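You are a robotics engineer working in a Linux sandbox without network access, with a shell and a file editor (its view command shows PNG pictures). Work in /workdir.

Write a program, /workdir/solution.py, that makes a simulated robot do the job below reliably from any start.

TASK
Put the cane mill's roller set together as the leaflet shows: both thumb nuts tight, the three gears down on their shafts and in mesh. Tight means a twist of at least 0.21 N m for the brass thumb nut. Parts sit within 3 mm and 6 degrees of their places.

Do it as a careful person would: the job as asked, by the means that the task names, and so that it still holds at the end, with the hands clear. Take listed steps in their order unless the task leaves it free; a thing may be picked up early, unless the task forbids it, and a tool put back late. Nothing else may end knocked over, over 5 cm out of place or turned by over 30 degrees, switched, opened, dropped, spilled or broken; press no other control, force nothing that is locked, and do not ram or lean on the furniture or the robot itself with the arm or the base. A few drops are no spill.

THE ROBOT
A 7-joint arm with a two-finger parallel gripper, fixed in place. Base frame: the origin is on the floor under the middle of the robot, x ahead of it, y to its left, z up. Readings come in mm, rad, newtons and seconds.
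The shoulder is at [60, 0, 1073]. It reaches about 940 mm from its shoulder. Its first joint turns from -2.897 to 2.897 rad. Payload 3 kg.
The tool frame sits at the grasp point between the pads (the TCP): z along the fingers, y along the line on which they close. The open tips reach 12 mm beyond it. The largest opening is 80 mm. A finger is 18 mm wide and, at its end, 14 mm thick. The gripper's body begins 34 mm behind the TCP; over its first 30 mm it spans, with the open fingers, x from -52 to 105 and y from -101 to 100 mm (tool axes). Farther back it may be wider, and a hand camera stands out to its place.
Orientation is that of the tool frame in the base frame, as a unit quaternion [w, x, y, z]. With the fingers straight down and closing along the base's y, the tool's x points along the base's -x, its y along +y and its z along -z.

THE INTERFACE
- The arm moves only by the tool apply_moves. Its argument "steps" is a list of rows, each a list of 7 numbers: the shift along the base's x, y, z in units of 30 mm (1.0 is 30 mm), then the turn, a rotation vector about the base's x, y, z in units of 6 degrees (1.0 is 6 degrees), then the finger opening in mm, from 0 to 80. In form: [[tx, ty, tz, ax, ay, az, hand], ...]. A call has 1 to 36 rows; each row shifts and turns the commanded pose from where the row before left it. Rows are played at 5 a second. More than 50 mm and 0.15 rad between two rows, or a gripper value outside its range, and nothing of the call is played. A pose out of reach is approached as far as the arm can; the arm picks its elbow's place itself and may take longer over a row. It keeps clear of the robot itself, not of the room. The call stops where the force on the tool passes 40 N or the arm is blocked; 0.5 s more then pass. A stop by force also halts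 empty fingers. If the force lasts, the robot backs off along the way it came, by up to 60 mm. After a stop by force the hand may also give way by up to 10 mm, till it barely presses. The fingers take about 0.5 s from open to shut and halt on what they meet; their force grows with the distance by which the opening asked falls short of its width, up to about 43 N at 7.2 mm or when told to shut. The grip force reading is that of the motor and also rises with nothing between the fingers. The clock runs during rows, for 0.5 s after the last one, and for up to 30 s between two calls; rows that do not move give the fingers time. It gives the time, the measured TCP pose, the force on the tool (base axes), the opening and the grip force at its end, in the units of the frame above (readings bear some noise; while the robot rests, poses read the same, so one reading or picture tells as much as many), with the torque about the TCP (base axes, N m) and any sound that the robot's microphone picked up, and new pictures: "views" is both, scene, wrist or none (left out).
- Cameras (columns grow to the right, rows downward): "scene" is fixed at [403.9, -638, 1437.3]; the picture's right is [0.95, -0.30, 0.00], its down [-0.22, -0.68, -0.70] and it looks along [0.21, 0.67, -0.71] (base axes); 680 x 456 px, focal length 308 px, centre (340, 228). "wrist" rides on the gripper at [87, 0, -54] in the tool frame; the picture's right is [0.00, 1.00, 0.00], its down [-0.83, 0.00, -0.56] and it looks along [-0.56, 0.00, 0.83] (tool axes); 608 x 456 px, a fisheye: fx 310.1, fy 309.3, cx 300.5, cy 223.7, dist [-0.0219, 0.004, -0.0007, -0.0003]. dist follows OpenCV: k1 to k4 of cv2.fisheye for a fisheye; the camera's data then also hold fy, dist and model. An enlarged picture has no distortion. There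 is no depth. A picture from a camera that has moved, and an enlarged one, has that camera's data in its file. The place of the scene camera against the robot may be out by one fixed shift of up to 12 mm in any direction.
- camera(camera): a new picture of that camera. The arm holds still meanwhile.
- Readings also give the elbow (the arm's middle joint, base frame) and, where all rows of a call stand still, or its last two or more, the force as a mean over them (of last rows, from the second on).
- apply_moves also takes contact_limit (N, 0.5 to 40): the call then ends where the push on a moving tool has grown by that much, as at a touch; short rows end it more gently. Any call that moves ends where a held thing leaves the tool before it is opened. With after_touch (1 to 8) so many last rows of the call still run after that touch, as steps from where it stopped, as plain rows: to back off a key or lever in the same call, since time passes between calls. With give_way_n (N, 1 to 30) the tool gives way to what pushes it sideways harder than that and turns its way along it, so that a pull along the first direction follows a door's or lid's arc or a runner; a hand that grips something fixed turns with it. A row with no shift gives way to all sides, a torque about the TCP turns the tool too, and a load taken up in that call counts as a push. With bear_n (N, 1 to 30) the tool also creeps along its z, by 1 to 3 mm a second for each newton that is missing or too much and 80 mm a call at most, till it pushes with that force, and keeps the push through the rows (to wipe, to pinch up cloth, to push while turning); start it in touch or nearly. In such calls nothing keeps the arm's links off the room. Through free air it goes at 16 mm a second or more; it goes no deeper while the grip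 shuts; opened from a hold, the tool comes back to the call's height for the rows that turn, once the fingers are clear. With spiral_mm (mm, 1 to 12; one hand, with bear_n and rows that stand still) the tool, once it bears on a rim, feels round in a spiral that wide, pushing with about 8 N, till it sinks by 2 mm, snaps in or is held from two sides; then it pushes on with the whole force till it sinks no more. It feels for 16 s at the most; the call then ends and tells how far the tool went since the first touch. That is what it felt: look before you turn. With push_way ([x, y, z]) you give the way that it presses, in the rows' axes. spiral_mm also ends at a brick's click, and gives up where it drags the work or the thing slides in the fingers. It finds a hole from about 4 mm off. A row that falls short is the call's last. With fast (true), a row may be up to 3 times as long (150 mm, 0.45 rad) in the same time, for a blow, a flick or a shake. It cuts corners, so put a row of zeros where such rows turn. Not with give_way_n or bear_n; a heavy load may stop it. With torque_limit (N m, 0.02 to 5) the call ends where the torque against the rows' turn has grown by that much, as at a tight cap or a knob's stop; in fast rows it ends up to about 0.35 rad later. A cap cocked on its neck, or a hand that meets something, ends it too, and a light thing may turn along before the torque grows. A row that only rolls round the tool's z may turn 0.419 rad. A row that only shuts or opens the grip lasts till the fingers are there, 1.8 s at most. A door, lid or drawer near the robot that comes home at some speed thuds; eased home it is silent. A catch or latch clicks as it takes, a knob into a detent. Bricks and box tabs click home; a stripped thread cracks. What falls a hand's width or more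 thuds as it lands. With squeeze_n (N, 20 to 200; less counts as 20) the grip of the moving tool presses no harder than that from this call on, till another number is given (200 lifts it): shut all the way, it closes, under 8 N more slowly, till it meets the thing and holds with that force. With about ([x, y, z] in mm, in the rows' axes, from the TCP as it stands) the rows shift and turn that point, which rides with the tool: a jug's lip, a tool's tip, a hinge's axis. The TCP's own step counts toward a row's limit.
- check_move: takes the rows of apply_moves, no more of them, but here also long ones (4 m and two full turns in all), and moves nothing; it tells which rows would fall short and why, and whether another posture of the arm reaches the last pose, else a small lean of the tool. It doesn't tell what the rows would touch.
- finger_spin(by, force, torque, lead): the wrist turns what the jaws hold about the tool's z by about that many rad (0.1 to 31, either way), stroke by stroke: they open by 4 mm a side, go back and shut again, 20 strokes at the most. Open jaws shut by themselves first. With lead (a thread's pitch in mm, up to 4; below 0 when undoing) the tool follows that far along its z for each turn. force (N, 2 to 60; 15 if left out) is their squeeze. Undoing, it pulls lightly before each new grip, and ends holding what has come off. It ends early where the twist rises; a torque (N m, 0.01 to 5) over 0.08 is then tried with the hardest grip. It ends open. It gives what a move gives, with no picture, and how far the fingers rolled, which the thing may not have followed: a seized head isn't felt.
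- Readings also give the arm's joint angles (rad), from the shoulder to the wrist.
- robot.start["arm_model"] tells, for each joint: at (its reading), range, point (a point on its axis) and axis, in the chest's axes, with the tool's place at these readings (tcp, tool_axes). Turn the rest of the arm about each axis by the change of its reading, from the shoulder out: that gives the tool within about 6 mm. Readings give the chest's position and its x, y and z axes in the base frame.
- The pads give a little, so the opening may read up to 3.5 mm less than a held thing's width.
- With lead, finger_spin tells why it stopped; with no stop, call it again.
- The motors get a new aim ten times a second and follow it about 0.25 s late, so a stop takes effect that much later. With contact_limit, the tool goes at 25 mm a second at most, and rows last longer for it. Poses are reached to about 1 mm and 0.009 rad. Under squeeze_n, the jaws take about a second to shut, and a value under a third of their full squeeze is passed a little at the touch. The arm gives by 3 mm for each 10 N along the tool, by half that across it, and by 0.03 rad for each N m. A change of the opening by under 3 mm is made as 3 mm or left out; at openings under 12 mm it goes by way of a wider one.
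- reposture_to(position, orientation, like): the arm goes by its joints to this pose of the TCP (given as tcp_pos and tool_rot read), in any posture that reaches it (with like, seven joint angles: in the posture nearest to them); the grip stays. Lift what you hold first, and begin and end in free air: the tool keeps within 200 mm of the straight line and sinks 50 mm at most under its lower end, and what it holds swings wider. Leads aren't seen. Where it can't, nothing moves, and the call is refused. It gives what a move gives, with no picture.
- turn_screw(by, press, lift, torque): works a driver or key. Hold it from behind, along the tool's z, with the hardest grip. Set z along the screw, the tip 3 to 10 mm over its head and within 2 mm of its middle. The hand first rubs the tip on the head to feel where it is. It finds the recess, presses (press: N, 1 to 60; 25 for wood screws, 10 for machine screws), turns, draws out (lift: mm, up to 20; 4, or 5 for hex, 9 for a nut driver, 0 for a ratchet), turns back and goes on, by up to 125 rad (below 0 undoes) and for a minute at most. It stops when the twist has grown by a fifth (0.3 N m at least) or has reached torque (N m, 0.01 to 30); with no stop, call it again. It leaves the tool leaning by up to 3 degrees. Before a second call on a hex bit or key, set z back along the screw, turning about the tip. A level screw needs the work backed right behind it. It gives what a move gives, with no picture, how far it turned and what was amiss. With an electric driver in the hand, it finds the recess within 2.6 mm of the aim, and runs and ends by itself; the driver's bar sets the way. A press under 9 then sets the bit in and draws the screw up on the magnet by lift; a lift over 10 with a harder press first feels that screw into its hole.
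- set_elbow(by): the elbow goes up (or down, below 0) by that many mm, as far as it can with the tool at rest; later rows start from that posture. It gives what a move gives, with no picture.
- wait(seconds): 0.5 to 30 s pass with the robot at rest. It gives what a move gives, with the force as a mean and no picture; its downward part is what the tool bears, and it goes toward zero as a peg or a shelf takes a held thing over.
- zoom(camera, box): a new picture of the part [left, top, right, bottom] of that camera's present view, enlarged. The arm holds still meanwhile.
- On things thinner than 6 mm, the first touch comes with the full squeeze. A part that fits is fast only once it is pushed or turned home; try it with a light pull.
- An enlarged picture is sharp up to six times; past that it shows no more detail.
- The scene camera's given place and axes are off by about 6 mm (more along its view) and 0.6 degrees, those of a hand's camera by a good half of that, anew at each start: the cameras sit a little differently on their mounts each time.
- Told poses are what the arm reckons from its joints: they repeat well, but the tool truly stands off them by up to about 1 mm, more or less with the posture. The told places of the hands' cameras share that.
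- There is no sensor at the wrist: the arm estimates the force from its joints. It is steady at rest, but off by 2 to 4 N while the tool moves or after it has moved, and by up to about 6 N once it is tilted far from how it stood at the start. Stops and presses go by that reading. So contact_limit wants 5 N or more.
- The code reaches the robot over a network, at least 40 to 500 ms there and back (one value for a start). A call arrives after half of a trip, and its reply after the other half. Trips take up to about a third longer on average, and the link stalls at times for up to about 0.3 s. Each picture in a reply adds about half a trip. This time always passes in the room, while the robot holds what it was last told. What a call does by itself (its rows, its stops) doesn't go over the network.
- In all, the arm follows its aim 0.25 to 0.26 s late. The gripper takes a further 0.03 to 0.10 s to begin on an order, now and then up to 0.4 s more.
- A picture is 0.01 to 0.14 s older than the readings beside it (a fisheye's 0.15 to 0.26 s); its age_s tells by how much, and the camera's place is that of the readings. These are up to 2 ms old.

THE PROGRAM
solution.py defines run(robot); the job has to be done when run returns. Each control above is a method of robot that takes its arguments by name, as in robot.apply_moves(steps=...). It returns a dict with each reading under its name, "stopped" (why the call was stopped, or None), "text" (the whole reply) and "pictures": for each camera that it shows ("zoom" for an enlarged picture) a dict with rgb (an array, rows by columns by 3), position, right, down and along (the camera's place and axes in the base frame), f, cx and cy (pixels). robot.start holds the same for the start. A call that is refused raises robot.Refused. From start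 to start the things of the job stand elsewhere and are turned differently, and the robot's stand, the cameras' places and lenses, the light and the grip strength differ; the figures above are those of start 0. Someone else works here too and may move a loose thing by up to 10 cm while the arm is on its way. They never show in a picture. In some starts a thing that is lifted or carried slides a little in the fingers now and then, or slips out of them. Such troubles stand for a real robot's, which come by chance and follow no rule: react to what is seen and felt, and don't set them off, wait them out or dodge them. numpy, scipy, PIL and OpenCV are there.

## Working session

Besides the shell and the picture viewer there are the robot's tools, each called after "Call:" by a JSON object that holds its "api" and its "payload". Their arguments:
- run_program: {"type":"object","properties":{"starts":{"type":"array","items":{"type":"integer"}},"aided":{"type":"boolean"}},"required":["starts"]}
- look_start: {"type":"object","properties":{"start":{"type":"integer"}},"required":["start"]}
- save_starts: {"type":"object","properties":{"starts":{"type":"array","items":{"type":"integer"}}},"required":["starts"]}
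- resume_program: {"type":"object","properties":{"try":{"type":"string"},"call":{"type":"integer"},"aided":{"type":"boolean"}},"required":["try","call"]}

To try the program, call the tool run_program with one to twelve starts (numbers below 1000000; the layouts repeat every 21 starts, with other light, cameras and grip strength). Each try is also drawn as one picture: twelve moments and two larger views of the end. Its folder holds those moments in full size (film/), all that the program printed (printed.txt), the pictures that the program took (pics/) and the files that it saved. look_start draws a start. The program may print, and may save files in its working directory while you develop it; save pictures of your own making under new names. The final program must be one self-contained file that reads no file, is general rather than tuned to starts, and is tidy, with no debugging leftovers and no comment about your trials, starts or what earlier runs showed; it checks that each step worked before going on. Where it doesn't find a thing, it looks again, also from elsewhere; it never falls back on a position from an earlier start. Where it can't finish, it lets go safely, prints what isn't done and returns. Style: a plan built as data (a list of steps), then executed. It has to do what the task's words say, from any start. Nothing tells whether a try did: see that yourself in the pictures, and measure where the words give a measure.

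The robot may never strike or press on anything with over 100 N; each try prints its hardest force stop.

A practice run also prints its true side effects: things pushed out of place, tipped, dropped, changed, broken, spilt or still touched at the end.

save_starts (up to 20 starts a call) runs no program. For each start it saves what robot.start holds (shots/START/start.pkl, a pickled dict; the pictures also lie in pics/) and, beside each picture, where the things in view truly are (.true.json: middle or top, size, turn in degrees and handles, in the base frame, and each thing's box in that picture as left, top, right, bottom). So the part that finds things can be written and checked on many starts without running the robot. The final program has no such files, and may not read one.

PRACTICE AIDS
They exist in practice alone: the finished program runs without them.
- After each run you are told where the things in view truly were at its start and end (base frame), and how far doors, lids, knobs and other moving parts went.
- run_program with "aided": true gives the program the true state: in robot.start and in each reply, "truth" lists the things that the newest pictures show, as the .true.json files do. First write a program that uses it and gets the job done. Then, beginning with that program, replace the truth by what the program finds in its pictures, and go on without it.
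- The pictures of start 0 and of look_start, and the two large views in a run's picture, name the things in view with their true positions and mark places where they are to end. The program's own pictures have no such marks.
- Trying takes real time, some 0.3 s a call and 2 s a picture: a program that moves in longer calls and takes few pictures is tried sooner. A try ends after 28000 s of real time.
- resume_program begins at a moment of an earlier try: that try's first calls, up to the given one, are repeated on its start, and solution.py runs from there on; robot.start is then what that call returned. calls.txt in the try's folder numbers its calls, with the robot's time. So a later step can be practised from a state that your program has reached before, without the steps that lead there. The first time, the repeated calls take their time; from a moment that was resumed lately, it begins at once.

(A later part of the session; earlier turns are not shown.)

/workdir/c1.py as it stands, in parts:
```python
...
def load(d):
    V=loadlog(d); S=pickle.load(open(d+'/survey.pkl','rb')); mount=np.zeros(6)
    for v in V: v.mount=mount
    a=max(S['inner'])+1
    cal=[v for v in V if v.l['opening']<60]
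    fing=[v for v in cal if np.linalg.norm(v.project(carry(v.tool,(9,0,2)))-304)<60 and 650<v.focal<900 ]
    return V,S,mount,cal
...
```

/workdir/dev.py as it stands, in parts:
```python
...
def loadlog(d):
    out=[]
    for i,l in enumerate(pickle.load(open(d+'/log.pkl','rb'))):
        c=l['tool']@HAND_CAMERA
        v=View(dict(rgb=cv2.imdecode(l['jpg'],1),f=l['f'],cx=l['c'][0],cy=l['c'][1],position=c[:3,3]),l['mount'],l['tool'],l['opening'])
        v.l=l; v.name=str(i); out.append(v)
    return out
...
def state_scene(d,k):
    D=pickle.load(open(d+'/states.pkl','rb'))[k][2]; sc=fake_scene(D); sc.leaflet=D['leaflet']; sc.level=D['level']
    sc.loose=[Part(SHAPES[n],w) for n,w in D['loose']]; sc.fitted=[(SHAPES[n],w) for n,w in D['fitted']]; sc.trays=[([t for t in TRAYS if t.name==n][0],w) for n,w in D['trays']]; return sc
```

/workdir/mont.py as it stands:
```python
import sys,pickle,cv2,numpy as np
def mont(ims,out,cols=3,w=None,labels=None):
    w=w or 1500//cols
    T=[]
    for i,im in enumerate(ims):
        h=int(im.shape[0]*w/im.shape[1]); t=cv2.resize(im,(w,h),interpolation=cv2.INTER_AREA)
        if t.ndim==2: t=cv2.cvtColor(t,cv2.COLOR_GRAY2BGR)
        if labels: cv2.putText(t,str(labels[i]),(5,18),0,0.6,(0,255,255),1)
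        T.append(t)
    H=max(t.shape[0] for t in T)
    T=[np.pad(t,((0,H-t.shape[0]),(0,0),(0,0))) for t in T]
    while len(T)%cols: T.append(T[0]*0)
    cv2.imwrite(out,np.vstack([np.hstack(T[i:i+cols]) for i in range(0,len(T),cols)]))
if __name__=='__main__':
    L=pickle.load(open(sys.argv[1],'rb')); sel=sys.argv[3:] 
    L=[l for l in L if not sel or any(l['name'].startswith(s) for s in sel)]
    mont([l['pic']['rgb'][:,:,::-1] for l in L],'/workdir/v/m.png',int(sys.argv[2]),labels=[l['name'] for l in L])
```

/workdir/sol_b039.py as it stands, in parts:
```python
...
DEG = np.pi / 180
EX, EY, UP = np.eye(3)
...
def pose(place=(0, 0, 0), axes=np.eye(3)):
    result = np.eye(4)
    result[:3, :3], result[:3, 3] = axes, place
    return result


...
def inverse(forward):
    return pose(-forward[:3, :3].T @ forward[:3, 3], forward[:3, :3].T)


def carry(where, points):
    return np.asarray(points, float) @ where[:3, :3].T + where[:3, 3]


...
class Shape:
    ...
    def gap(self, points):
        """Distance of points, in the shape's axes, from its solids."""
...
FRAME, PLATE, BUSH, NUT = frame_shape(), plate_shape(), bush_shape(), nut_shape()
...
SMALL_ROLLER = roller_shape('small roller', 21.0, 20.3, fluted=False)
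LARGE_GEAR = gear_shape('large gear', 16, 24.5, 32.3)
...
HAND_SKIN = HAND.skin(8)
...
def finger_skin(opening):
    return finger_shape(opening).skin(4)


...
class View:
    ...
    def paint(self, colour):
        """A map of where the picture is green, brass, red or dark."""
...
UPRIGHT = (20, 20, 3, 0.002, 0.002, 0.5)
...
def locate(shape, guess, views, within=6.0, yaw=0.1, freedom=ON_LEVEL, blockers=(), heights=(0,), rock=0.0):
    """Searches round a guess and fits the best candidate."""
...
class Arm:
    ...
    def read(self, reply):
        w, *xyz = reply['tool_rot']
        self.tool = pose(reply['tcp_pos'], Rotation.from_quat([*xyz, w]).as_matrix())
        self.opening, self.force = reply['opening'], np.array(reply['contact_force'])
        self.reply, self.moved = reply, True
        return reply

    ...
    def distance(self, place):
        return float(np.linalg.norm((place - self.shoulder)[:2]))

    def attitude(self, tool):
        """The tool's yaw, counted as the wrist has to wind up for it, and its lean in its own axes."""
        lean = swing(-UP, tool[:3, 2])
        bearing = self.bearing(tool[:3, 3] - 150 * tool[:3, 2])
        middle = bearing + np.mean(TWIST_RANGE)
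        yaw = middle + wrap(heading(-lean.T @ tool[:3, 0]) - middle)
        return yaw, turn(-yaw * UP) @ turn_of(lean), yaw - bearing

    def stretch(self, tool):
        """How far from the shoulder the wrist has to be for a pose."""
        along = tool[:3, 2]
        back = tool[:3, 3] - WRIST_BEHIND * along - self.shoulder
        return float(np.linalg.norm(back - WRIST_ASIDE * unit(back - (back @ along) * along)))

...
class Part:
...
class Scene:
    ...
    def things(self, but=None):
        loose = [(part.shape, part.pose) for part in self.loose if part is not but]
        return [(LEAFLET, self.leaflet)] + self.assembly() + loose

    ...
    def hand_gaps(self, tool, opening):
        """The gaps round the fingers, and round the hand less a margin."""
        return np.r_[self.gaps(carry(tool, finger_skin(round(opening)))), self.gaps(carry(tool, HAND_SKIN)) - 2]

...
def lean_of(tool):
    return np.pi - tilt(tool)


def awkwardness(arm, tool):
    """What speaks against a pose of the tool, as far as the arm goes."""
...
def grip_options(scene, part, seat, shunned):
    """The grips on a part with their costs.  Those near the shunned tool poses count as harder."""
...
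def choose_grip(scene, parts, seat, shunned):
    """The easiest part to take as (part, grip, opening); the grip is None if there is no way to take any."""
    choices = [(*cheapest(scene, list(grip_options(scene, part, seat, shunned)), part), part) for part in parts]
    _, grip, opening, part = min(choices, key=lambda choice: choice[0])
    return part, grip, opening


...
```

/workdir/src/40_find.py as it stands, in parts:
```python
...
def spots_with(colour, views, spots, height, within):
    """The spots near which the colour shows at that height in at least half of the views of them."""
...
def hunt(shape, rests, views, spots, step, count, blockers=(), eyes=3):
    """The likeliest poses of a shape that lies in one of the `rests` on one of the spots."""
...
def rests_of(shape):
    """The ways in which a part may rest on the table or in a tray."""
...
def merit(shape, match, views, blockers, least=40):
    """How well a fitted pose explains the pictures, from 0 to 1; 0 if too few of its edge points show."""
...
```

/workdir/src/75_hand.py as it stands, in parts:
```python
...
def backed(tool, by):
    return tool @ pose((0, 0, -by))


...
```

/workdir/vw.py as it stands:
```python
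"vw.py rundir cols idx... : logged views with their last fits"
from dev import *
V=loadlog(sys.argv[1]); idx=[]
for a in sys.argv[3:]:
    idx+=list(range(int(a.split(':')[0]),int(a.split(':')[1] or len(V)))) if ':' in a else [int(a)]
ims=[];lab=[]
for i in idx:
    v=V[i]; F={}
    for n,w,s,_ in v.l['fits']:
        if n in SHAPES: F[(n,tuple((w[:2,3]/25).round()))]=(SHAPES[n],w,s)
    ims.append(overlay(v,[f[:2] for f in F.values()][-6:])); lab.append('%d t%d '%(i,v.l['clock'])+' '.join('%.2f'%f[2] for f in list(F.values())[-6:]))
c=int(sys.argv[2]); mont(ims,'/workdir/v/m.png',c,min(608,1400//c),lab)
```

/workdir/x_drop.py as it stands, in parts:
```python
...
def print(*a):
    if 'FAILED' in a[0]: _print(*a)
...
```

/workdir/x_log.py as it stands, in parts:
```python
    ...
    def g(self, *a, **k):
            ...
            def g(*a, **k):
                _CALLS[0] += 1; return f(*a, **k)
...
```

```bash
cd /workdir; cat > c31.py <<'EOF'
import glob,re,sys,ast
import numpy as np
for d in sorted(glob.glob('runs/%s_start*'%sys.argv[1])):
    L=open(d+'/log.txt').read().split('\n')
    for i,l in enumerate(L):
        if ' DROP ' in l:
            m=re.match(r't(\d+) DROP (.*?) \[(.*?)\].*over (\S+) in frame \[(.*)\]',l)
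            p=np.array(m[3].split(),float); fr=np.array(m[5].split(),float)
            T=ast.literal_eval(L[i+1].strip()[6:])
            T=[t for t in T if m[2].split()[0] in t[0] or m[2] in('bush','thumb nut')]
            t=min(T,key=lambda t:np.linalg.norm(np.array(t[1][:2])-p[:2])+(500 if t[1][2] in(822,856,875) or (t[1][2]==863 and t[2]==0) else 0)) if T else None
            res=next(x for x in L[i:]+['FAILED end'] if '=====' in x or x.startswith('FAILED'))
            n=sum('recover' in x for x in L[i:L.index(res,i)]) if res in L[i:] else -1
            print(d[-3:],'t'+m[1],m[2],'h%.0f'%float(m[4]),'fr',fr[:2].round().astype(int),'->',t and ('d%.0f z%.0f tilt%d'%(np.linalg.norm(np.array(t[1][:2])-p[:2]),t[1][2],t[2])),'FAIL' if res.startswith('FAILED') else 'ok%d'%n)
EOF
python c31.py 040
```

```text
210 t192 small roller h14 fr [  80 -320] -> d54 z765 tilt90 ok2
210 t394 thumb nut h50 fr [ -85 -270] -> d12 z753 tilt0 ok2
210 t828 bush h50 fr [ 81 383] -> d0 z751 tilt0 ok1
210 t908 large gear h64 fr [113 242] -> d22 z755 tilt0 ok1
210 t980 small gear h125 fr [ 55 156] -> d33 z755 tilt0 ok1
210 t1066 small gear h165 fr [42 96] -> d1 z751 tilt0 ok1
213 t161 small roller h154 fr [95 18] -> d32 z783 tilt90 ok1
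213 t396 thumb nut h59 fr [430 255] -> d82 z749 tilt0 ok1
213 t718 bush h49 fr [-297   73] -> d31 z751 tilt0 ok1
213 t831 bush h165 fr [-79   0] -> d15 z879 tilt0 FAIL
213 t1297 large gear h49 fr [-280  118] -> d27 z755 tilt0 ok1
213 t1363 small gear h49 fr [-392  149] -> d30 z755 tilt0 ok1
213 t1434 small gear h154 fr [-169   79] -> d28 z751 tilt0 ok1
215 t148 small roller h49 fr [-13 171] -> d59 z761 tilt90 ok1
215 t411 thumb nut h109 fr [ 83 167] -> d33 z754 tilt13 ok1
215 t648 bush h80 fr [-191 -151] -> d1 z751 tilt0 ok1
215 t728 bush h165 fr [ -41 -135] -> d18 z754 tilt55 ok1
215 t1306 large gear h64 fr [-297 -178] -> d1 z755 tilt0 ok1
215 t1376 small gear h154 fr [-69  85] -> d170 z751 tilt180 ok1
216 t123 large roller h153 fr [88 29] -> d141 z771 tilt90 ok2
216 t371 small roller h49 fr [304 -88] -> d106 z765 tilt90 ok1
216 t499 bearing plate h151 fr [-167   81] -> d3 z770 tilt2 ok1
216 t1012 bush h46 fr [-327   81] -> d11 z757 tilt37 FAIL
216 t1410 large gear h165 fr [-140   57] -> d33 z762 tilt13 FAIL
216 t2025 small gear h64 fr [-132  158] -> d19 z761 tilt16 FAIL
218 t216 small roller h50 fr [-117 -206] -> d55 z761 tilt90 FAIL
220 t176 small roller h49 fr [ 201 -226] -> d32 z765 tilt90 ok1
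220 t473 thumb nut h165 fr [ 13 -42] -> d56 z863 tilt180 FAIL
220 t918 bush h139 fr [-125  128] -> d58 z751 tilt180 ok1
220 t1529 large gear h49 fr [-91 169] -> d36 z755 tilt0 FAIL
224 t245 small roller h49 fr [ 116 -311] -> d61 z765 tilt90 ok1
224 t412 thumb nut h49 fr [ 143 -297] -> d28 z753 tilt0 ok1
224 t850 bush h50 fr [ -8 306] -> d27 z751 tilt0 ok1
224 t1038 small gear h49 fr [ 46 405] -> d35 z755 tilt0 ok1
224 t1132 small gear h137 fr [ 12 127] -> d2 z751 tilt0 ok1
227 t113 large roller h71 fr [  67 -113] -> d1 z799 tilt0 ok1
227 t302 bearing plate h56 fr [ 85 362] -> d28 z770 tilt3 ok1
227 t385 thumb nut h94 fr [ -72 -191] -> d6 z753 tilt0 ok1
227 t551 thumb nut h48 fr [  82 -366] -> d1 z753 tilt0 ok2
227 t752 bush h165 fr [76 85] -> d14 z747 tilt0 ok1
227 t836 bush h165 fr [69 72] -> None ok2
227 t1126 bush h163 fr [63 95] -> None FAIL
228 t143 large roller h49 fr [-82 173] -> d16 z803 tilt0 ok1
228 t231 small roller h50 fr [-61 179] -> d60 z766 tilt106 ok1
228 t490 thumb nut h49 fr [ 23 260] -> d21 z753 tilt0 ok1
228 t744 thumb nut h165 fr [ 15 100] -> d6 z749 tilt0 ok1
228 t1026 bush h124 fr [ -25 -215] -> d10 z751 tilt0 ok1
228 t1221 small gear h140 fr [ -56 -151] -> d7 z759 tilt20 ok1
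229 t446 thumb nut h165 fr [-121  -37] -> d9 z749 tilt0 FAIL
229 t553 bush h80 fr [284   2] -> d5 z751 tilt0 ok1
229 t797 small gear h79 fr [208  25] -> d44 z755 tilt0 ok1
229 t884 small gear h200 fr [-1 -9] -> d18 z880 tilt48 FAIL
```

```bash
cd /workdir && grep -n -B5 -A2 "passed its limit" runs/040_start215/log.txt | cut -c1-200 | head -50
```

```text
173-t597 v90 nut_on [ 0.2   0.01 -0.25] m0.75
174-t597 v90 carry_out ===== first thumb nut done; call 380 cpu 108 rss 328 dq 2
175-t604 v90 approach TROUBLE the arm fell short of a pose m
176-t608 v90 play {'contact_limit': 20} [782.7 285.3 851.5] F[ 0.3 -0.4  0.3] op44.4 g0  
177-t608 v90 recover 
178:t613 v90 play {} [782.5 285.3 833.2] F[-0.2 -0.6  1. ] op44.4 g0  stopped in row 6: the force on the tool passed its limit at 70 N (the readings are from af
179:t613 v90 approach TROUBLE the arm was stopped: stopped in row 6: the force on the tool passed its limit at 70 N (the readings are from after the stop); the commanded pose is now the measured one m
180-t617 v90 play {'contact_limit': 20} [783.2 284.8 878.2] F[ 0.4 -0.4  1.1] op44.4 g0  
181-t617 v90 recover 
182:t622 v90 play {} [782.8 287.7 822.2] F[0.9 0.5 1.1] op44.4 g0  stopped in row 5: the force on the tool passed its limit at 61 N (the readings are from af
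183:t622 v90 approach TROUBLE the arm was stopped: stopped in row 5: the force on the tool passed its limit at 61 N (the readings are from after the stop); the commanded pose is now the measured one m
184-t626 v90 play {'contact_limit': 20} [783.4 286.9 867.5] F[-1.2  0.9 -0.9] op44.4 g0  
185-t626 v90 recover 
186:t632 v90 play {} [782.6 288.6 821.3] F[0.4 1.5 1.7] op44.4 g0  stopped in row 6: the force on the tool passed its limit at 68 N (the readings are from af
187:t632 v90 approach TROUBLE the arm was stopped: stopped in row 6: the force on the tool passed its limit at 68 N (the readings are from after the stop); the commanded pose is now the measured one m
188-t632 v90 carry_out TROUBLE second thumb nut did not work out m
189-FAILED second thumb nut
```

```bash
cd /workdir && export OMP_NUM_THREADS=1; sed -n '/DROP thumb/,/first thumb nut done/p' runs/040_start215/log.txt | grep -v "play\|roll\|resists" | cut -c1-220 | head -20; grep -n "state_scene" -A14 dev.py | head -40; ls runs/040_start215/film; python - <<'EOF'
import pickle
L=open('/workdir/runs/040_start215/calls.txt').read().split('\n')
print('\n'.join(l[:200] for l in L[378:395]))
EOF
```

```text
t411 DROP thumb nut [754.66 285.29 848.53] yaw -11.8 tilt 0.1 over 108.53951987959442 in frame [ 83.24 167.19 108.56]
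   truth [('brass thumb nut', [815.0, 434.0, 753.0], 0), ('brass thumb nut', [783.0, 302.0, 754.0], 13)]
t415 v75 set_down TROUBLE the arm was stopped: the held thing left the tool (test) m
t431 v78 search thumb nut missing 0 ['[815.38 433.53 742.96] yaw -0.0 tilt 0.0', '[783.13 303.23 743.49] yaw -0.0 tilt 0.0']
t431 v78 recover 
t442 v79 sight thumb nut [814.87 434.32 743.97] yaw -0.0 tilt 0.0 m0.49,0.71
t444 v80 sight thumb nut [814.88 434.30 743.96] yaw -0.0 tilt 0.0 m0.49,0.70
t444 v80 approach lean35 tw191 d706 lasting True op44
t450 v81 measure [-10.13  -0.03  17.7 ] slant -34.8 moved 0.78 m0.74,0.65
t457 v82 measure [-10.07  -0.04  17.62] slant -34.8 moved 0.11 m0.70,0.63
t461 v82 lower to -9.0: [-0.57  0.44 -0.39]
t464 v82 set_down 
t472 v83 sight thumb nut [643.71 218.94 739.97] yaw -179.8 tilt 0.0 m0.56,0.75
t474 v84 sight thumb nut [643.68 218.89 739.96] yaw -180.0 tilt 0.0 m0.52,0.79
t474 v84 approach lean0 tw9 d547 lasting True op44
t479 v85 measure [ 0.01 -0.08 16.09] slant 0.3 moved 0.26 m0.78,0.81
t487 v86 follow_frame [764.63 98.54 739.98] yaw 29.7 tilt 0.0 sh0.82
t487 v87 measure [ 0.01 -0.12 16.05] slant 0.3 moved 0.06 m0.73,0.75
t491 v88 measure [ 0.01 -0.07 16.09] slant 0.3 moved 0.06 m0.74,0.77
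t494 v88 lower to -2.0: [0.56 0.47 6.14]
54:def state_scene(d,k):
55-    D=pickle.load(open(d+'/states.pkl','rb'))[k][2]; sc=fake_scene(D); sc.leaflet=D['leaflet']; sc.level=D['level']
56-    sc.loose=[Part(SHAPES[n],w) for n,w in D['loose']]; sc.fitted=[(SHAPES[n],w) for n,w in D['fitted']]; sc.trays=[([t for t in TRAYS if t.name==n][0],w) for n,w in D['trays']]; return sc
00_0s.png
01_47s.png
02_128s.png
03_219s.png
04_358s.png
05_554s.png
06_815s.png
07_1008s.png
08_1241s.png
09_1380s.png
10_1702s.png
11_2076s.png
379 597.2 s wait
380 597.3 s zoom
381 603.0 s apply_moves
382 603.9 s apply_moves
383 604.7 s apply_moves
384 606.3 s wait
385 608.7 s apply_moves
386 613.9 s apply_moves
387 615.5 s wait
388 617.9 s apply_moves
389 622.8 s apply_moves
390 624.4 s wait
391 626.8 s apply_moves
392 632.0 s apply_moves
393 637.1 s apply_moves
394 638.2 s wait
395 638.3 s zoom
```

```bash
cd /workdir && export OMP_NUM_THREADS=1; cat > c32.py <<'EOF'
from dev import *
import pickle
S=pickle.load(open('runs/040_start215/states.pkl','rb'))
k=[i for i,s in enumerate(S) if s[0]=='first thumb nut'][0]
sc=state_scene('runs/040_start215',k)
print('leaflet',sc.leaflet.round(2), 'frame',sc.frame[:3,3])
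parts=[p for p in sc.loose if p.shape is NUT]
part,grip,op=choose_grip(sc,parts,sc.frame,[])
tool=part.pose@grip.tool
print(tool.round(2),op,'lean',lean_of(tool)/DEG,'tw',sc.arm.attitude(tool)[2]/DEG,'stretch',sc.arm.stretch(tool))
for b in (0,24,55):
    t=backed(tool,b); print(b,t[:3,3].round(1),sc.hand_gaps(t,op).round(1))
    w=t[:3,3]-207*t[:3,2]; print('  wrist in leaflet',carry(inverse(sc.leaflet),w).round(),'in frame',carry(inverse(sc.frame),w).round())
print(sc.arm.aim.round(2))
EOF
python c32.py; python - <<'EOF'
import json
d=json.load(open('/workdir/shots/5/pics/000_scene.true.json'))
print([t for t in d['things'] if 'leaf' in t['name']])
EOF
```

```text
leaflet [[  0.07   1.    -0.   943.45]
 [ -1.     0.07  -0.   121.66]
 [ -0.     0.     1.   741.49]
 [  0.     0.     0.     1.  ]] frame [764.63  98.54 739.98]
[[ -0.    -1.     0.   783.13]
 [ -0.97   0.     0.26 302.45]
 [ -0.26   0.    -0.97 761.41]
 [  0.     0.     0.     1.  ]] 44 lean 14.994812197354566 tw 69.94638526826111 stretch 687.3503178833249
0 [783.1 302.5 761.4] [  7.5 522.3 102.3 108.3   7.2   0.8   3.5  23.4 471.7  53.1   3.4  29.7  48.2   1.9  32.7  27.4  32.2  43.3]
  wrist in leaflet [-138. -151.  220.] in frame [ 91. 121. 221.]
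24 [783.1 296.2 784.6] [ 30.7 528.5 109.9  85.3  14.3  15.6  26.6  46.6 477.9  63.6  26.6  24.3  42.4  80.7  -2.   32.6  51.4  56.2  67.2]
  wrist in leaflet [-132. -151.  243.] in frame [ 88. 116. 245.]
55 [783.1 288.2 814.5] [ 60.6 536.6 122.3  87.6  43.   45.9  57.   76.5 485.9  77.8  37.   24.4  42.1  79.4  -2.   28.6  87.2  98.2]
  wrist in leaflet [-124. -152.  273.] in frame [ 84. 109. 275.]
[]Traceback (most recent call last):
  File "/workdir/c32.py", line 14, in <module>
    print(sc.arm.aim.round(2))
          ^^^^^^^^^^
AttributeError: 'Arm' object has no attribute 'aim'
```

View /workdir/runs/040_start215/film/05_554s.png

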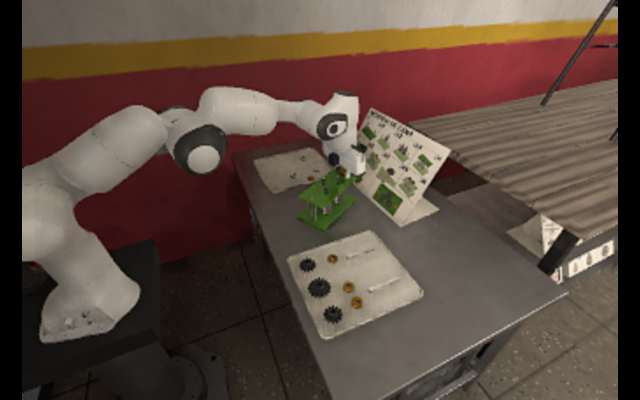

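```bash
cd /workdir && for d in runs/02*_start* runs/03[4579]_start*; do [ -f $d/log.txt ] && awk -v d=$d '/squeeze_n.: 200/{g=$0; m=""} /measure/{m=m" "$1} /held thing left/&&!/TROUBLE/{print d; print "   ",substr(g,1,75); print "    measures:",m; print "   ",substr($0,1,100)}' $d/log.txt; done 2>/dev/null; for d in runs/03[4579]_start*; do awk -v d=$d '/ measure /{for(i=1;i<=NF;i++) if($i=="moved" && $(i+1)>2.5 && $(i+1)<35) print substr(d,6), $0}' $d/log.txt; done | cut -c1-100 | wc -l
```

```text
runs/034_start45
    t168 v31 play {'squeeze_n': 200} [171.5 667.  840.8] F[0.  1.4 0.1] op13.7 
    measures:  t171 t171 t179
    t179 v33 play {} [ 303.9  641.4 1000. ] F[0.3 1.3 0.5] op0.0 g28  stopped in row 6: the held thing l
runs/035_start66
    t121 v20 play {'squeeze_n': 200} [306.  413.7 769. ] F[-1.6  0.9  1.8] op13
    measures:  t124
    t124 v20 play {} [306.  414.1 823.7] F[0.3 1.4 1.7] op0.0 g0  stopped in row 7: the held thing left 
runs/035_start66
    t193 v28 play {'squeeze_n': 200} [ 298.3  398.4 1010.8] F[-0.5  0.9 -5.4] o
    measures:  t196 t198
    t198 v29 play {} [ 430.   473.  1006.2] F[-1.4  2.   0.4] op0.0 g2  stopped in row 6: the held thing
runs/035_start78
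    t789 v123 play {'squeeze_n': 200} [676.3 106.8 770.6] F[-1.  -0.2 -2.9] op2
    measures:  t790
    t790 v123 play {} [676.3 106.9 800.3] F[-0.3 -1.  -2.1] op0.0 g32  stopped in row 3: the held thing 
runs/035_start82
    t152 v28 play {'squeeze_n': 200} [578.7 414.6 841.7] F[-0.8  0.8  0.4] op13
    measures:  t155 t158
    t158 v29 play {} [ 588.6  403.  1001.7] F[-0.9  0.7  0.1] op0.0 g30  stopped in row 4: the held thin
runs/037_start68
    t428 v65 play {'squeeze_n': 200} [813.5 433.5 763.6] F[ 3.2 -0.2  1.9] op29
    measures:  t430 t432
    t432 v66 play {} [780.3 381.  808.7] F[3.5 1.7 0.9] op0.0 g23  stopped in row 7: the held thing left
runs/039_start112
    t303 v48 play {'squeeze_n': 200} [ 343.6 -682.6  776.4] F[-0.8  1.1  1.9] o
    measures:  t306 t310
    t310 v49 play {} [ 382.9 -638.7  890.3] F[ 0.1 -0.6 -1.2] op0.0 g25  stopped in row 8: the held thin
runs/039_start120
    t227 v50 play {'squeeze_n': 200} [318.3 784.7 767.1] F[ 1.1 -0.1  1.5] op41
    measures:  t229
    t229 v50 play {} [320.3 785.6 800.3] F[-0.2 -1.2  3.9] op0.0 g17  stopped in row 3: the held thing l
runs/039_start120
    t335 v68 play {'squeeze_n': 200} [369.2 430.7 763.9] F[ 0.1 -1.2  1.3] op13
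    measures:  t339
    t339 v68 play {} [368.6 431.4 877.1] F[-0.6  0.   1. ] op0.0 g15  stopped in row 15: the held thing 
runs/039_start120
    t1070 v169 play {'squeeze_n': 200} [675.5 106.2 769.1] F[-0.2 -0.8  1.1] op
    measures:  t1071
    t1071 v169 play {} [675.4 106.1 799.2] F[-0.3 -0.5 -0.7] op0.0 g14  stopped in row 3: the held thing
55
```

```bash
cd /workdir && f(){ sed -n "/^t$2 DROP/,/FAILED/p" runs/040_start$1/log.txt | grep -v "play\|roll \|resists\|recover" | cut -c1-190 | head -$3; echo; }; f 218 216 12; f 220 1529 14; f 229 446 10; f 216 1410 12
```

```text
t216 DROP small roller [427.30 711.06 789.82] yaw 31.0 tilt 0.1 over 49.73488117595218 in frame [-117.24 -206.04   49.74]
   truth [('large mill roller', [401.0, 457.0, 822.0], 0), ('small mill roller', [355.0, 477.0, 822.0], 0), ('small mill roller', [480.0, 697.0, 761.0], 90), ('roller tray', [191.0, 704.0, 7
t220 v37 follow_frame TROUBLE the arm was stopped: the held thing left the tool (test) m
t243 v40 search small roller missing 0 ['[425.68 723.83 761.29] yaw -114.6 tilt 90.6']
t349 v53 search small roller missing 0 ['[424.64 721.05 755.65] yaw 65.6 tilt 89.6']
t349 v53 approach TROUBLE there is no way to take the small roller m0.23,0.24
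t583 v91 search small roller missing 1 []
t583 v91 approach TROUBLE there is no way to take the small roller m0.25,0.25
t764 v126 search small roller missing 1 []
t764 v126 approach TROUBLE no small roller was found m0.08,0.19
t764 v126 carry_out TROUBLE second small roller did not work out m
FAILED second small roller

t1529 DROP large gear [446.87 352.97 789.21] yaw 70.1 tilt 0.0 over 48.87839756958613 in frame [-90.77 168.89  48.89]
   truth [('large gear', [459.0, 319.0, 755.0], 0), ('small gear', [421.0, 265.0, 755.0], 0), ('small gear', [536.0, 131.0, 755.0], 0), ('gear tray', [556.0, 265.0, 748.0], 0)]
t1532 v364 follow_frame TROUBLE the arm was stopped: the held thing left the tool (test) m
t1664 v402 search large gear missing 1 []
t1787 v437 search large gear missing 1 []
t1787 v437 approach TROUBLE no large gear was found m0.19,0.13
t1907 v472 search large gear missing 1 []
t1907 v472 approach TROUBLE no large gear was found m0.00,0.16
t2031 v507 search large gear missing 1 []
t2031 v507 approach TROUBLE no large gear was found m0.11,0.24
t2031 v507 carry_out TROUBLE large gear did not work out m
FAILED large gear

t446 DROP thumb nut [714.28 222.09 905.06] yaw 91.1 tilt 0.2 over 164.9999836273032 in frame [-121.22  -36.93  165.03]
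   truth [('brass thumb nut', [712.0, 231.0, 749.0], 0), ('brass thumb nut', [705.0, 8.0, 863.0], 0)]
t450 v69 follow_frame TROUBLE the arm was stopped: the held thing left the tool (test) m
t470 v72 search thumb nut missing 0 ['[711.45 230.52 741.42] yaw -0.0 tilt 0.0']
t490 v75 search thumb nut missing 0 ['[711.80 230.96 740.96] yaw -0.0 tilt 0.0']
t490 v75 approach TROUBLE there is no way to take the thumb nut m0.43,0.77
t513 v78 search thumb nut missing 0 ['[711.50 230.63 741.28] yaw -0.0 tilt 0.0']
t513 v78 approach TROUBLE there is no way to take the thumb nut m0.45,0.78
t536 v81 search thumb nut missing 0 ['[711.41 230.87 741.59] yaw 0.0 tilt 0.0']
t536 v81 approach TROUBLE there is no way to take the thumb nut m0.44,0.80

t1410 DROP large gear [491.42 417.93 904.80] yaw -2.3 tilt 0.1 over 164.98594324513454 in frame [-140.38   57.44  165.03]
   truth [('large gear', [498.0, 386.0, 762.0], 13), ('small gear', [407.0, 248.0, 755.0], 0), ('small gear', [531.0, 124.0, 755.0], 0), ('gear tray', [541.0, 258.0, 748.0], 0)]
t1415 v202 follow_frame TROUBLE the arm was stopped: the held thing left the tool (test) m
t1481 v215 search large gear missing 0 ['[496.60 385.72 744.26] yaw 15.1 tilt 0.0']
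t1659 v254 search large gear missing 1 []
t1659 v254 sight TROUBLE the large gear was not where it had been m0.17,0.00
t1823 v289 search large gear missing 1 []
t1823 v289 approach TROUBLE no large gear was found m0.16,0.00
t1983 v324 search large gear missing 1 []
t1983 v324 approach TROUBLE no large gear was found m0.14,0.00
t1983 v324 carry_out TROUBLE large gear did not work out m
FAILED large gear
```

```bash
cd /workdir && export OMP_NUM_THREADS=1
python vw.py runs/040_start220 3 365 366 367; cat > c33.py <<'EOF'
from dev import *
import pickle
S=pickle.load(open('runs/040_start220/states.pkl','rb'))
print([s[0] for s in S][-1]); print([(n,w[:3,3].round()) for n,w in S[-1][2]['loose']])
V=loadlog('runs/040_start220')
for i in (365,366,367):
    print(i,[(n,w[:3,3].round().tolist(),round(s,2)) for n,w,s,_ in V[i].l['fits'] if 'gear' in n])
EOF
python c33.py; grep -n "search\|TROUBLE" runs/040_start220/log.txt | sed -n '8,30p' | cut -c1-200
```

```text
bush of the first small roller
[('small gear', array([536., 131., 743.])), ('large gear', array([479., 199., 743.])), ('small gear', array([422., 265., 744.])), ('bush', array([521., 351., 742.]))]
365 [('large gear', [500.0, 323.0, 744.0], np.float64(0.12)), ('large gear', [407.0, 310.0, 743.0], np.float64(0.2)), ('large gear', [612.0, 409.0, 744.0], np.float64(0.14)), ('large gear', [451.0, 348.0, 743.0], np.float64(0.17)), ('small gear', [608.0, 415.0, 743.0], np.float64(0.2)), ('small gear', [434.0, 304.0, 744.0], np.float64(0.21)), ('small gear', [455.0, 345.0, 744.0], np.float64(0.19))]
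366 [('large gear', [500.0, 323.0, 744.0], np.float64(0.12)), ('large gear', [407.0, 310.0, 743.0], np.float64(0.2)), ('large gear', [612.0, 409.0, 744.0], np.float64(0.14)), ('large gear', [451.0, 348.0, 743.0], np.float64(0.17)), ('small gear', [608.0, 415.0, 743.0], np.float64(0.2)), ('small gear', [434.0, 304.0, 744.0], np.float64(0.21)), ('small gear', [455.0, 345.0, 744.0], np.float64(0.19))]
367 [('large gear', [500.0, 323.0, 744.0], np.float64(0.12)), ('large gear', [407.0, 310.0, 743.0], np.float64(0.2)), ('large gear', [612.0, 409.0, 744.0], np.float64(0.14)), ('large gear', [451.0, 348.0, 743.0], np.float64(0.17)), ('small gear', [608.0, 415.0, 743.0], np.float64(0.2)), ('small gear', [434.0, 304.0, 744.0], np.float64(0.21)), ('small gear', [455.0, 345.0, 744.0], np.float64(0.19))]
155:t776 v160 approach TROUBLE no thumb nut was found m0.11,0.20
158:t891 v195 search thumb nut missing 1 []
159:t891 v195 approach TROUBLE no thumb nut was found m0.33,0.10
160:t891 v195 carry_out TROUBLE second thumb nut did not work out m
171:t922 v198 follow_frame TROUBLE the arm was stopped: the held thing left the tool (test) m
173:t937 v201 search bush missing 0 ['[535.03 245.21 742.07] yaw 0.0 tilt 0.0', '[479.65 309.70 742.97] yaw -0.0 tilt 0.0', '[521.42 351.33 742.37] yaw -0.0 tilt 0.0']
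214:t1150 v256 search bush missing 1 []
215:t1150 v256 approach TROUBLE there is no way to take the bush m0.21,0.07
218:t1264 v291 search bush missing 1 []
219:t1264 v291 approach TROUBLE no bush was found m0.18,0.19
222:t1389 v326 search bush missing 1 []
223:t1389 v326 approach TROUBLE no bush was found m0.16,0.16
226:t1505 v361 search bush missing 1 []
227:t1505 v361 approach TROUBLE no bush was found m0.23,0.29
228:t1505 v361 carry_out TROUBLE bush of the second small roller did not work out m
238:t1532 v364 follow_frame TROUBLE the arm was stopped: the held thing left the tool (test) m
240:t1664 v402 search large gear missing 1 []
242:t1787 v437 search large gear missing 1 []
243:t1787 v437 approach TROUBLE no large gear was found m0.19,0.13
246:t1907 v472 search large gear missing 1 []
247:t1907 v472 approach TROUBLE no large gear was found m0.00,0.16
250:t2031 v507 search large gear missing 1 []
251:t2031 v507 approach TROUBLE no large gear was found m0.11,0.24
```

View /workdir/v/m.png

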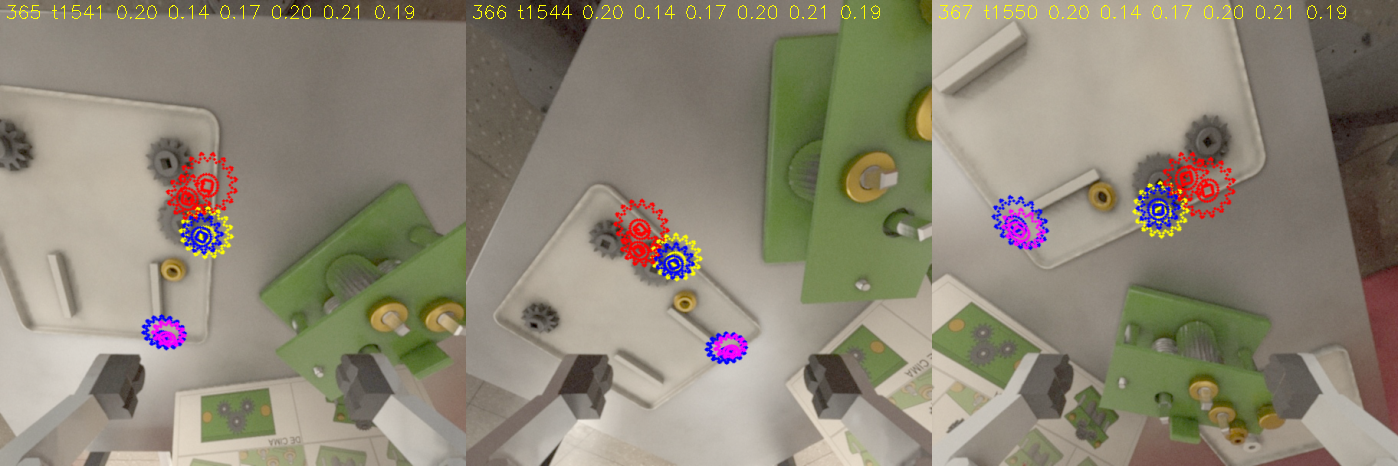

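```bash
cd /workdir && export OMP_NUM_THREADS=1; cat > c33.py <<'EOF'
from dev import *
import pickle
sc=state_scene('runs/040_start220',-1)
sc.loose=[p for p in sc.loose if p.shape is not LARGE_GEAR]
V=loadlog('runs/040_start220'); views=V[365:368]
rest=rests_of(LARGE_GEAR)[0]; things=sc.things()
T=np.array([459,319,sc.level])
spots=sc.spots(np.array([447,353,0]),200,rest.step,things); print(len(spots),np.linalg.norm(spots-T,axis=1).min())
s2=spots_with(rest.colour,views,spots,carry(rest.poses[0],LARGE_GEAR.middle)[2],LARGE_GEAR.size/8); print(len(s2),np.linalg.norm(s2-T,axis=1).min())
print([(g[:3,3].round(),round(s,2)) for g,s in hunt(LARGE_GEAR,rest.poses,views,s2,rest.step,4,things)])
print([(g[:3,3].round(),round(s,2)) for g,s in hunt(LARGE_GEAR,rest.poses,views,spots,rest.step,4,things)])
m=locate(LARGE_GEAR,pose(T+4*UP),views,6,np.pi,UPRIGHT,things); print(m.pose[:3,3],m.share,merit(LARGE_GEAR,m,views,things))
mont([np.dstack([v.paint('dark')*255]*3)//2+v.rgb//2 for v in views],'/workdir/v/m.png',3,450,['']*3)
EOF
python c33.py
```

```text
17232 1.118033988749895
11655 1.118033988749895
[(array([460., 318., 743.]), np.float64(0.27)), (array([600., 248., 743.]), np.float64(0.1)), (array([450., 346., 743.]), np.float64(0.1)), (array([612., 410., 743.]), np.float64(0.1))]
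[(array([460., 318., 743.]), np.float64(0.27)), (array([450., 346., 743.]), np.float64(0.1)), (array([407., 310., 743.]), np.float64(0.1)), (array([612., 410., 743.]), np.float64(0.1))]
[459.47 318.77 744.2 ] 0.6458333333333334 0.5484287827103227
```

View /workdir/v/m.png

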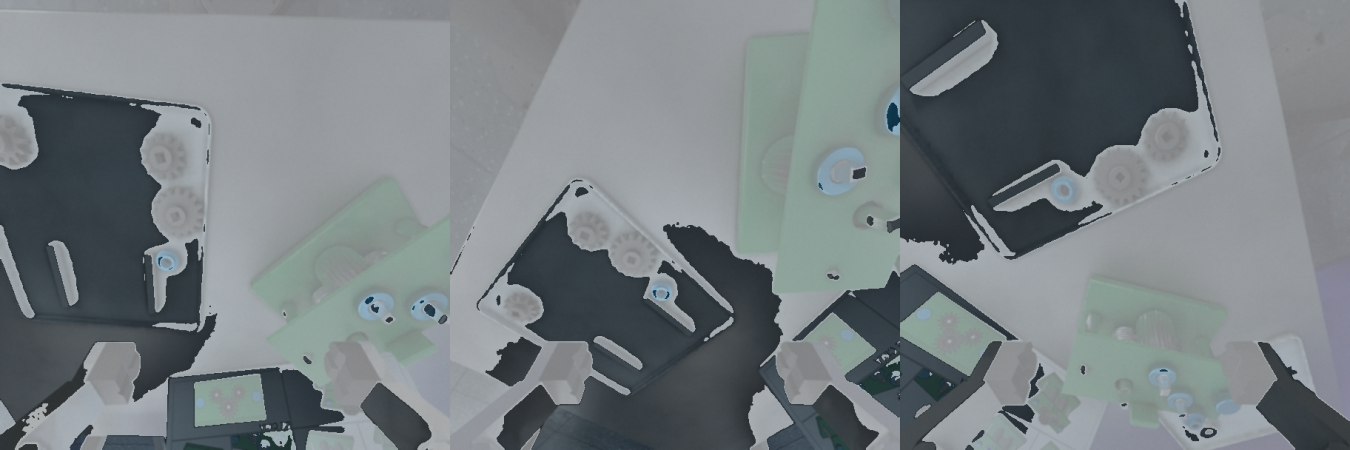

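```bash
cd /workdir && export OMP_NUM_THREADS=1; cat > c34.py <<'EOF'
from dev import *
import pickle, collections
def names(d): return [s[0] for s in pickle.load(open(d+'/states.pkl','rb'))]
def why(sc,part):
    C=collections.Counter(); best=[]
    for cost,tool,girth,grip in grip_options(sc,part,sc.frame,[]):
        if awkwardness(sc.arm,tool)==np.inf: C['arm']+=1; continue
        th=sc.things(part)+sc.trays
        g=[(sh.name+'/'+nm,sh.gap(carry(inverse(w),carry(tool,pts))).min()-m) for sh,w in th for nm,pts,m in (('f',finger_skin(round(girth+7)),0),('h',HAND_SKIN,2))]
        bad=tuple(sorted({n for n,x in g if x<0.7})); C[bad]+=1
    print(C.most_common(8))
d='runs/040_start229'; sc=state_scene(d,names(d).index('first thumb nut'))
sc.loose=[p for p in sc.loose if p.shape is not NUT]+[Part(NUT,pose((711.5,230.6,sc.level)))]
print('frame',sc.frame[:3,3],[(t.name,carry(inverse(w),(711.5,230.6,741)).round()) for t,w in sc.trays]); why(sc,sc.loose[-1])
d='runs/040_start218'; sc=state_scene(d,-1)
sc.loose=[p for p in sc.loose if p.shape is not SMALL_ROLLER]
V=loadlog(d); f=max([f for f in V[40].l['fits'] if f[0]=='small roller'],key=lambda f:f[2]); p=Part(SMALL_ROLLER,f[1]); sc.loose.append(p)
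print(p.middle,carry(inverse(sc.leaflet),p.middle).round(),carry(inverse(sc.frame),p.middle).round(),sc.arm.distance(p.middle)); why(sc,p)
EOF
python c34.py; python vw.py runs/040_start218 3 38 39 40; cp v/m.png v/m1.png; python vw.py runs/040_start229 3 70 71 72; python -c "
import cv2,numpy as np
cv2.imwrite('/workdir/v/m.png',np.vstack([cv2.imread('/workdir/v/m1.png'),cv2.imread('/workdir/v/m.png')]))"
```

```text
frame [724.93  95.81 740.03] [('roller tray', array([168.,  46.,   1.])), ('gear tray', array([-427.,  161.,    2.]))]
[('arm', 193), (('bearing plate/h', 'frame/f', 'frame/h', 'roller tray/f', 'small roller/h'), 124), (('bearing plate/h', 'frame/f', 'frame/h', 'large roller/h', 'small roller/h'), 66), (('bearing plate/h', 'frame/f', 'frame/h', 'large roller/h', 'roller tray/f', 'small roller/h'), 64), (('bearing plate/h', 'frame/f', 'roller tray/f', 'small roller/h'), 49), (('bearing plate/h', 'frame/f', 'frame/h', 'roller tray/f'), 44), (('bearing plate/h', 'frame/f', 'frame/h'), 28), (('bearing plate/h', 'frame/f', 'frame/h', 'small roller/h'), 24)]
[478.81 698.76 760.74] [-73. -30.  20.] [-161. -176.   21.] 814.4650049786142
[('arm', 1637), (('leaflet/h',), 275), (('leaflet/f', 'leaflet/h'), 202), ((), 200), (('roller tray/h',), 84), (('frame/h',), 76), (('leaflet/h', 'roller tray/h'), 58), (('frame/h', 'leaflet/h'), 53)]
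```

View /workdir/v/m.png

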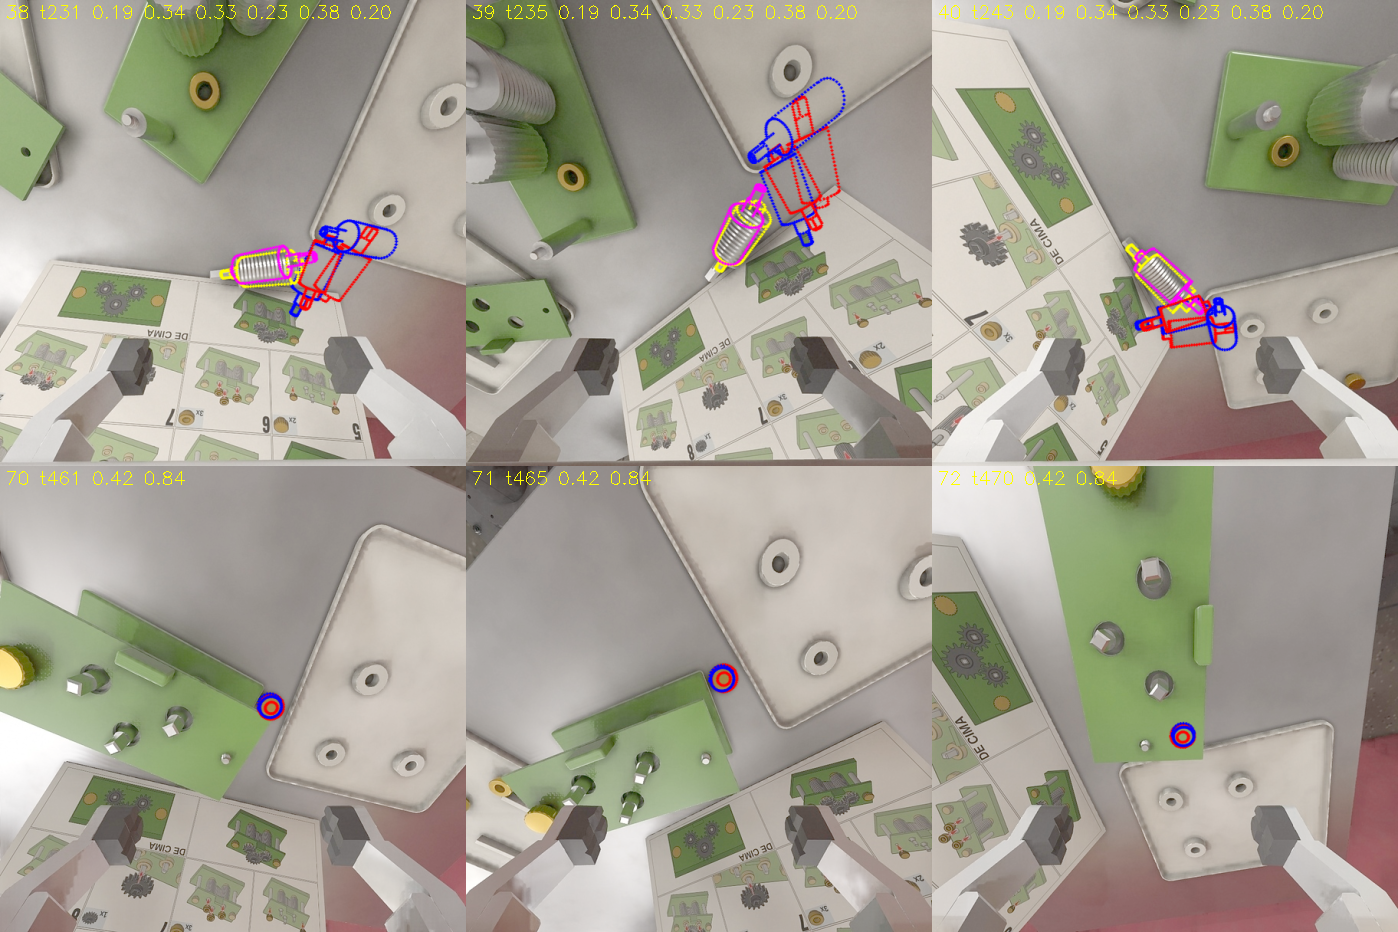

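```bash
cd /workdir && export OMP_NUM_THREADS=1; cat >> c34.py <<'EOF'
print(p.pose.round(2))
part,grip,op=choose_grip(sc,[p],sc.frame,[]); print(grip and (lean_of(p.pose@grip.tool)/DEG,grip.lasting,op))
for n,w,s,_ in V[40].l['fits']:
    if s>.45: print(n,carry(w,SHAPES[n].middle).round(),w[:3,2].round(2),round(s,2))
C=collections.Counter()
for cost,tool,girth,grip in grip_options(sc,p,sc.frame,[]):
    if awkwardness(sc.arm,tool)==np.inf: continue
    op=girth+7
    th=sc.things()+sc.trays
    g=[(sh.name+'/'+nm,sh.gap(carry(inverse(w),carry(tool,pts))).min()-m) for sh,w in th for nm,pts,m in (('f',finger_skin(round(op)),0),('h',HAND_SKIN,2))]
    g+=[('table/f',carry(tool,finger_skin(round(op)))[:,2].min()-sc.level),('table/h',carry(tool,HAND_SKIN)[:,2].min()-sc.level-2)]
    C[tuple(sorted({n for n,x in g if x<0.7}))]+=1
print(C.most_common(12))
EOF
python c34.py | tail -n +5
```

```text
[[ -0.31  -0.29   0.91 425.68]
 [ -0.69  -0.59  -0.42 723.83]
 [  0.66  -0.75  -0.01 761.29]
 [  0.     0.     0.     1.  ]]
None
small roller [478. 697. 757.] [ 0.92 -0.39  0.05] 0.51
small roller [479. 698. 756.] [ 0.92 -0.4   0.06] 0.53
small roller [479. 699. 761.] [ 0.91 -0.42 -0.01] 0.6
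small roller [479. 699. 761.] [ 0.91 -0.42 -0.01] 0.63
[(('table/f', 'table/h'), 175), (('leaflet/f', 'leaflet/h'), 80), (('leaflet/h', 'table/f'), 71), (('roller tray/h', 'table/f', 'table/h'), 66), (('leaflet/h',), 61), (('frame/h', 'table/f', 'table/h'), 59), (('leaflet/h', 'small roller/h', 'table/f', 'table/h'), 54), (('leaflet/h', 'table/f', 'table/h'), 49), (('leaflet/f', 'leaflet/h', 'table/f'), 41), (('frame/h', 'leaflet/h', 'small roller/h', 'table/f', 'table/h'), 31), (('leaflet/h', 'small roller/f', 'small roller/h', 'table/f', 'table/h'), 26), (('leaflet/h', 'roller tray/h', 'table/f', 'table/h'), 22)]
```

```bash
cd /workdir && export OMP_NUM_THREADS=1; for d in runs/03[579]_start*; do awk '/ sight /{n=$4} /approach lean/{print n,$4}' $d/log.txt; done | sort | uniq -c | awk '{printf "%s:%s:%s ",$2,$3,$1}'; echo; for a in "216 1012" "216 2025" "228 1221" "215 728"; do set -- $a; sed -n "/^t$2 DROP/,/FAILED/p" runs/040_start$1/log.txt | grep "search\|TROUBLE\|sight\|approach" | cut -c1-150 | sed -n 2,6p; echo; done; grep -n "search bush" runs/040_start215/log.txt | cut -c1-120 | tail -5
```

```text
bearing:lean0:13 bearing:lean1:9 bearing:lean17:1 bearing:lean2:5 bearing:lean3:3 bearing:lean8:1 bush:lean0:84 bush:lean5:1 large:lean0:49 large:lean1:1 large:lean2:1 large:lean3:1 large:lean4:4 small:lean0:81 small:lean1:6 small:lean10:2 small:lean12:1 small:lean14:1 small:lean15:6 small:lean2:1 small:lean20:3 small:lean21:1 small:lean22:3 small:lean23:2 small:lean25:2 small:lean3:1 small:lean35:2 small:lean36:1 small:lean4:3 small:lean5:5 small:lean6:1 thumb:lean0:60 thumb:lean10:5 thumb:lean15:1 thumb:lean20:1 thumb:lean35:1 thumb:lean5:1 
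t1037 v121 search bush missing 0 ['[634.35 285.94 742.36] yaw -0.0 tilt 0.0']
t1059 v125 search bush missing 0 ['[633.95 286.48 743.83] yaw 0.0 tilt 0.0']
t1059 v125 sight TROUBLE the bush was not where it had been m0.24,0.09
t1228 v164 search bush missing 1 []
t1228 v164 sight TROUBLE the bush was not where it had been m0.21,0.18

t2190 v365 search small gear missing 1 ['[529.96 123.30 744.43] yaw -11.0 tilt 0.0']
t2216 v366 sight small gear [531.27 123.59 743.77] yaw -11.1 tilt 0.0 m0.30,0.79
t2219 v367 sight small gear [531.32 123.59 743.79] yaw -11.1 tilt 0.0 m0.31,0.79
t2219 v367 approach lean0 tw24 d411 lasting True op38

t1388 v184 search small gear missing 1 ['[611.58 149.75 743.43] yaw -17.1 tilt 0.0']
t1408 v185 sight small gear [612.23 149.96 744.13] yaw -17.1 tilt 0.0 m0.36,0.83
t1411 v186 sight small gear [612.31 149.96 744.15] yaw -17.1 tilt 0.0 m0.38,0.84
t1411 v186 approach lean0 tw-22 d494 lasting True op38
t1586 v228 search small gear missing 1 []

t747 v110 search bush missing 0 ['[672.10 -127.38 743.36] yaw -0.0 tilt 0.0', '[790.46 -51.99 743.83] yaw -0.0 tilt 0.0']
t756 v111 sight bush [671.95 -127.05 743.98] yaw -0.2 tilt 0.0 m0.90,0.59
t758 v112 sight bush [672.00 -127.03 744.00] yaw -0.6 tilt 0.0 m0.89,0.74
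t758 v112 approach lean0 tw22 d547 lasting True op46
t931 v157 search bush missing 1 []

236:t747 v110 search bush missing 0 ['[672.10 -127.38 743.36] yaw -0.0 tilt 0.0', '[790.46 -51.99 743.83] yaw -0.0 tilt 
265:t931 v157 search bush missing 1 []
269:t1048 v192 search bush missing 1 []
273:t1164 v227 search bush missing 1 []
277:t1283 v262 search bush missing 1 []
```

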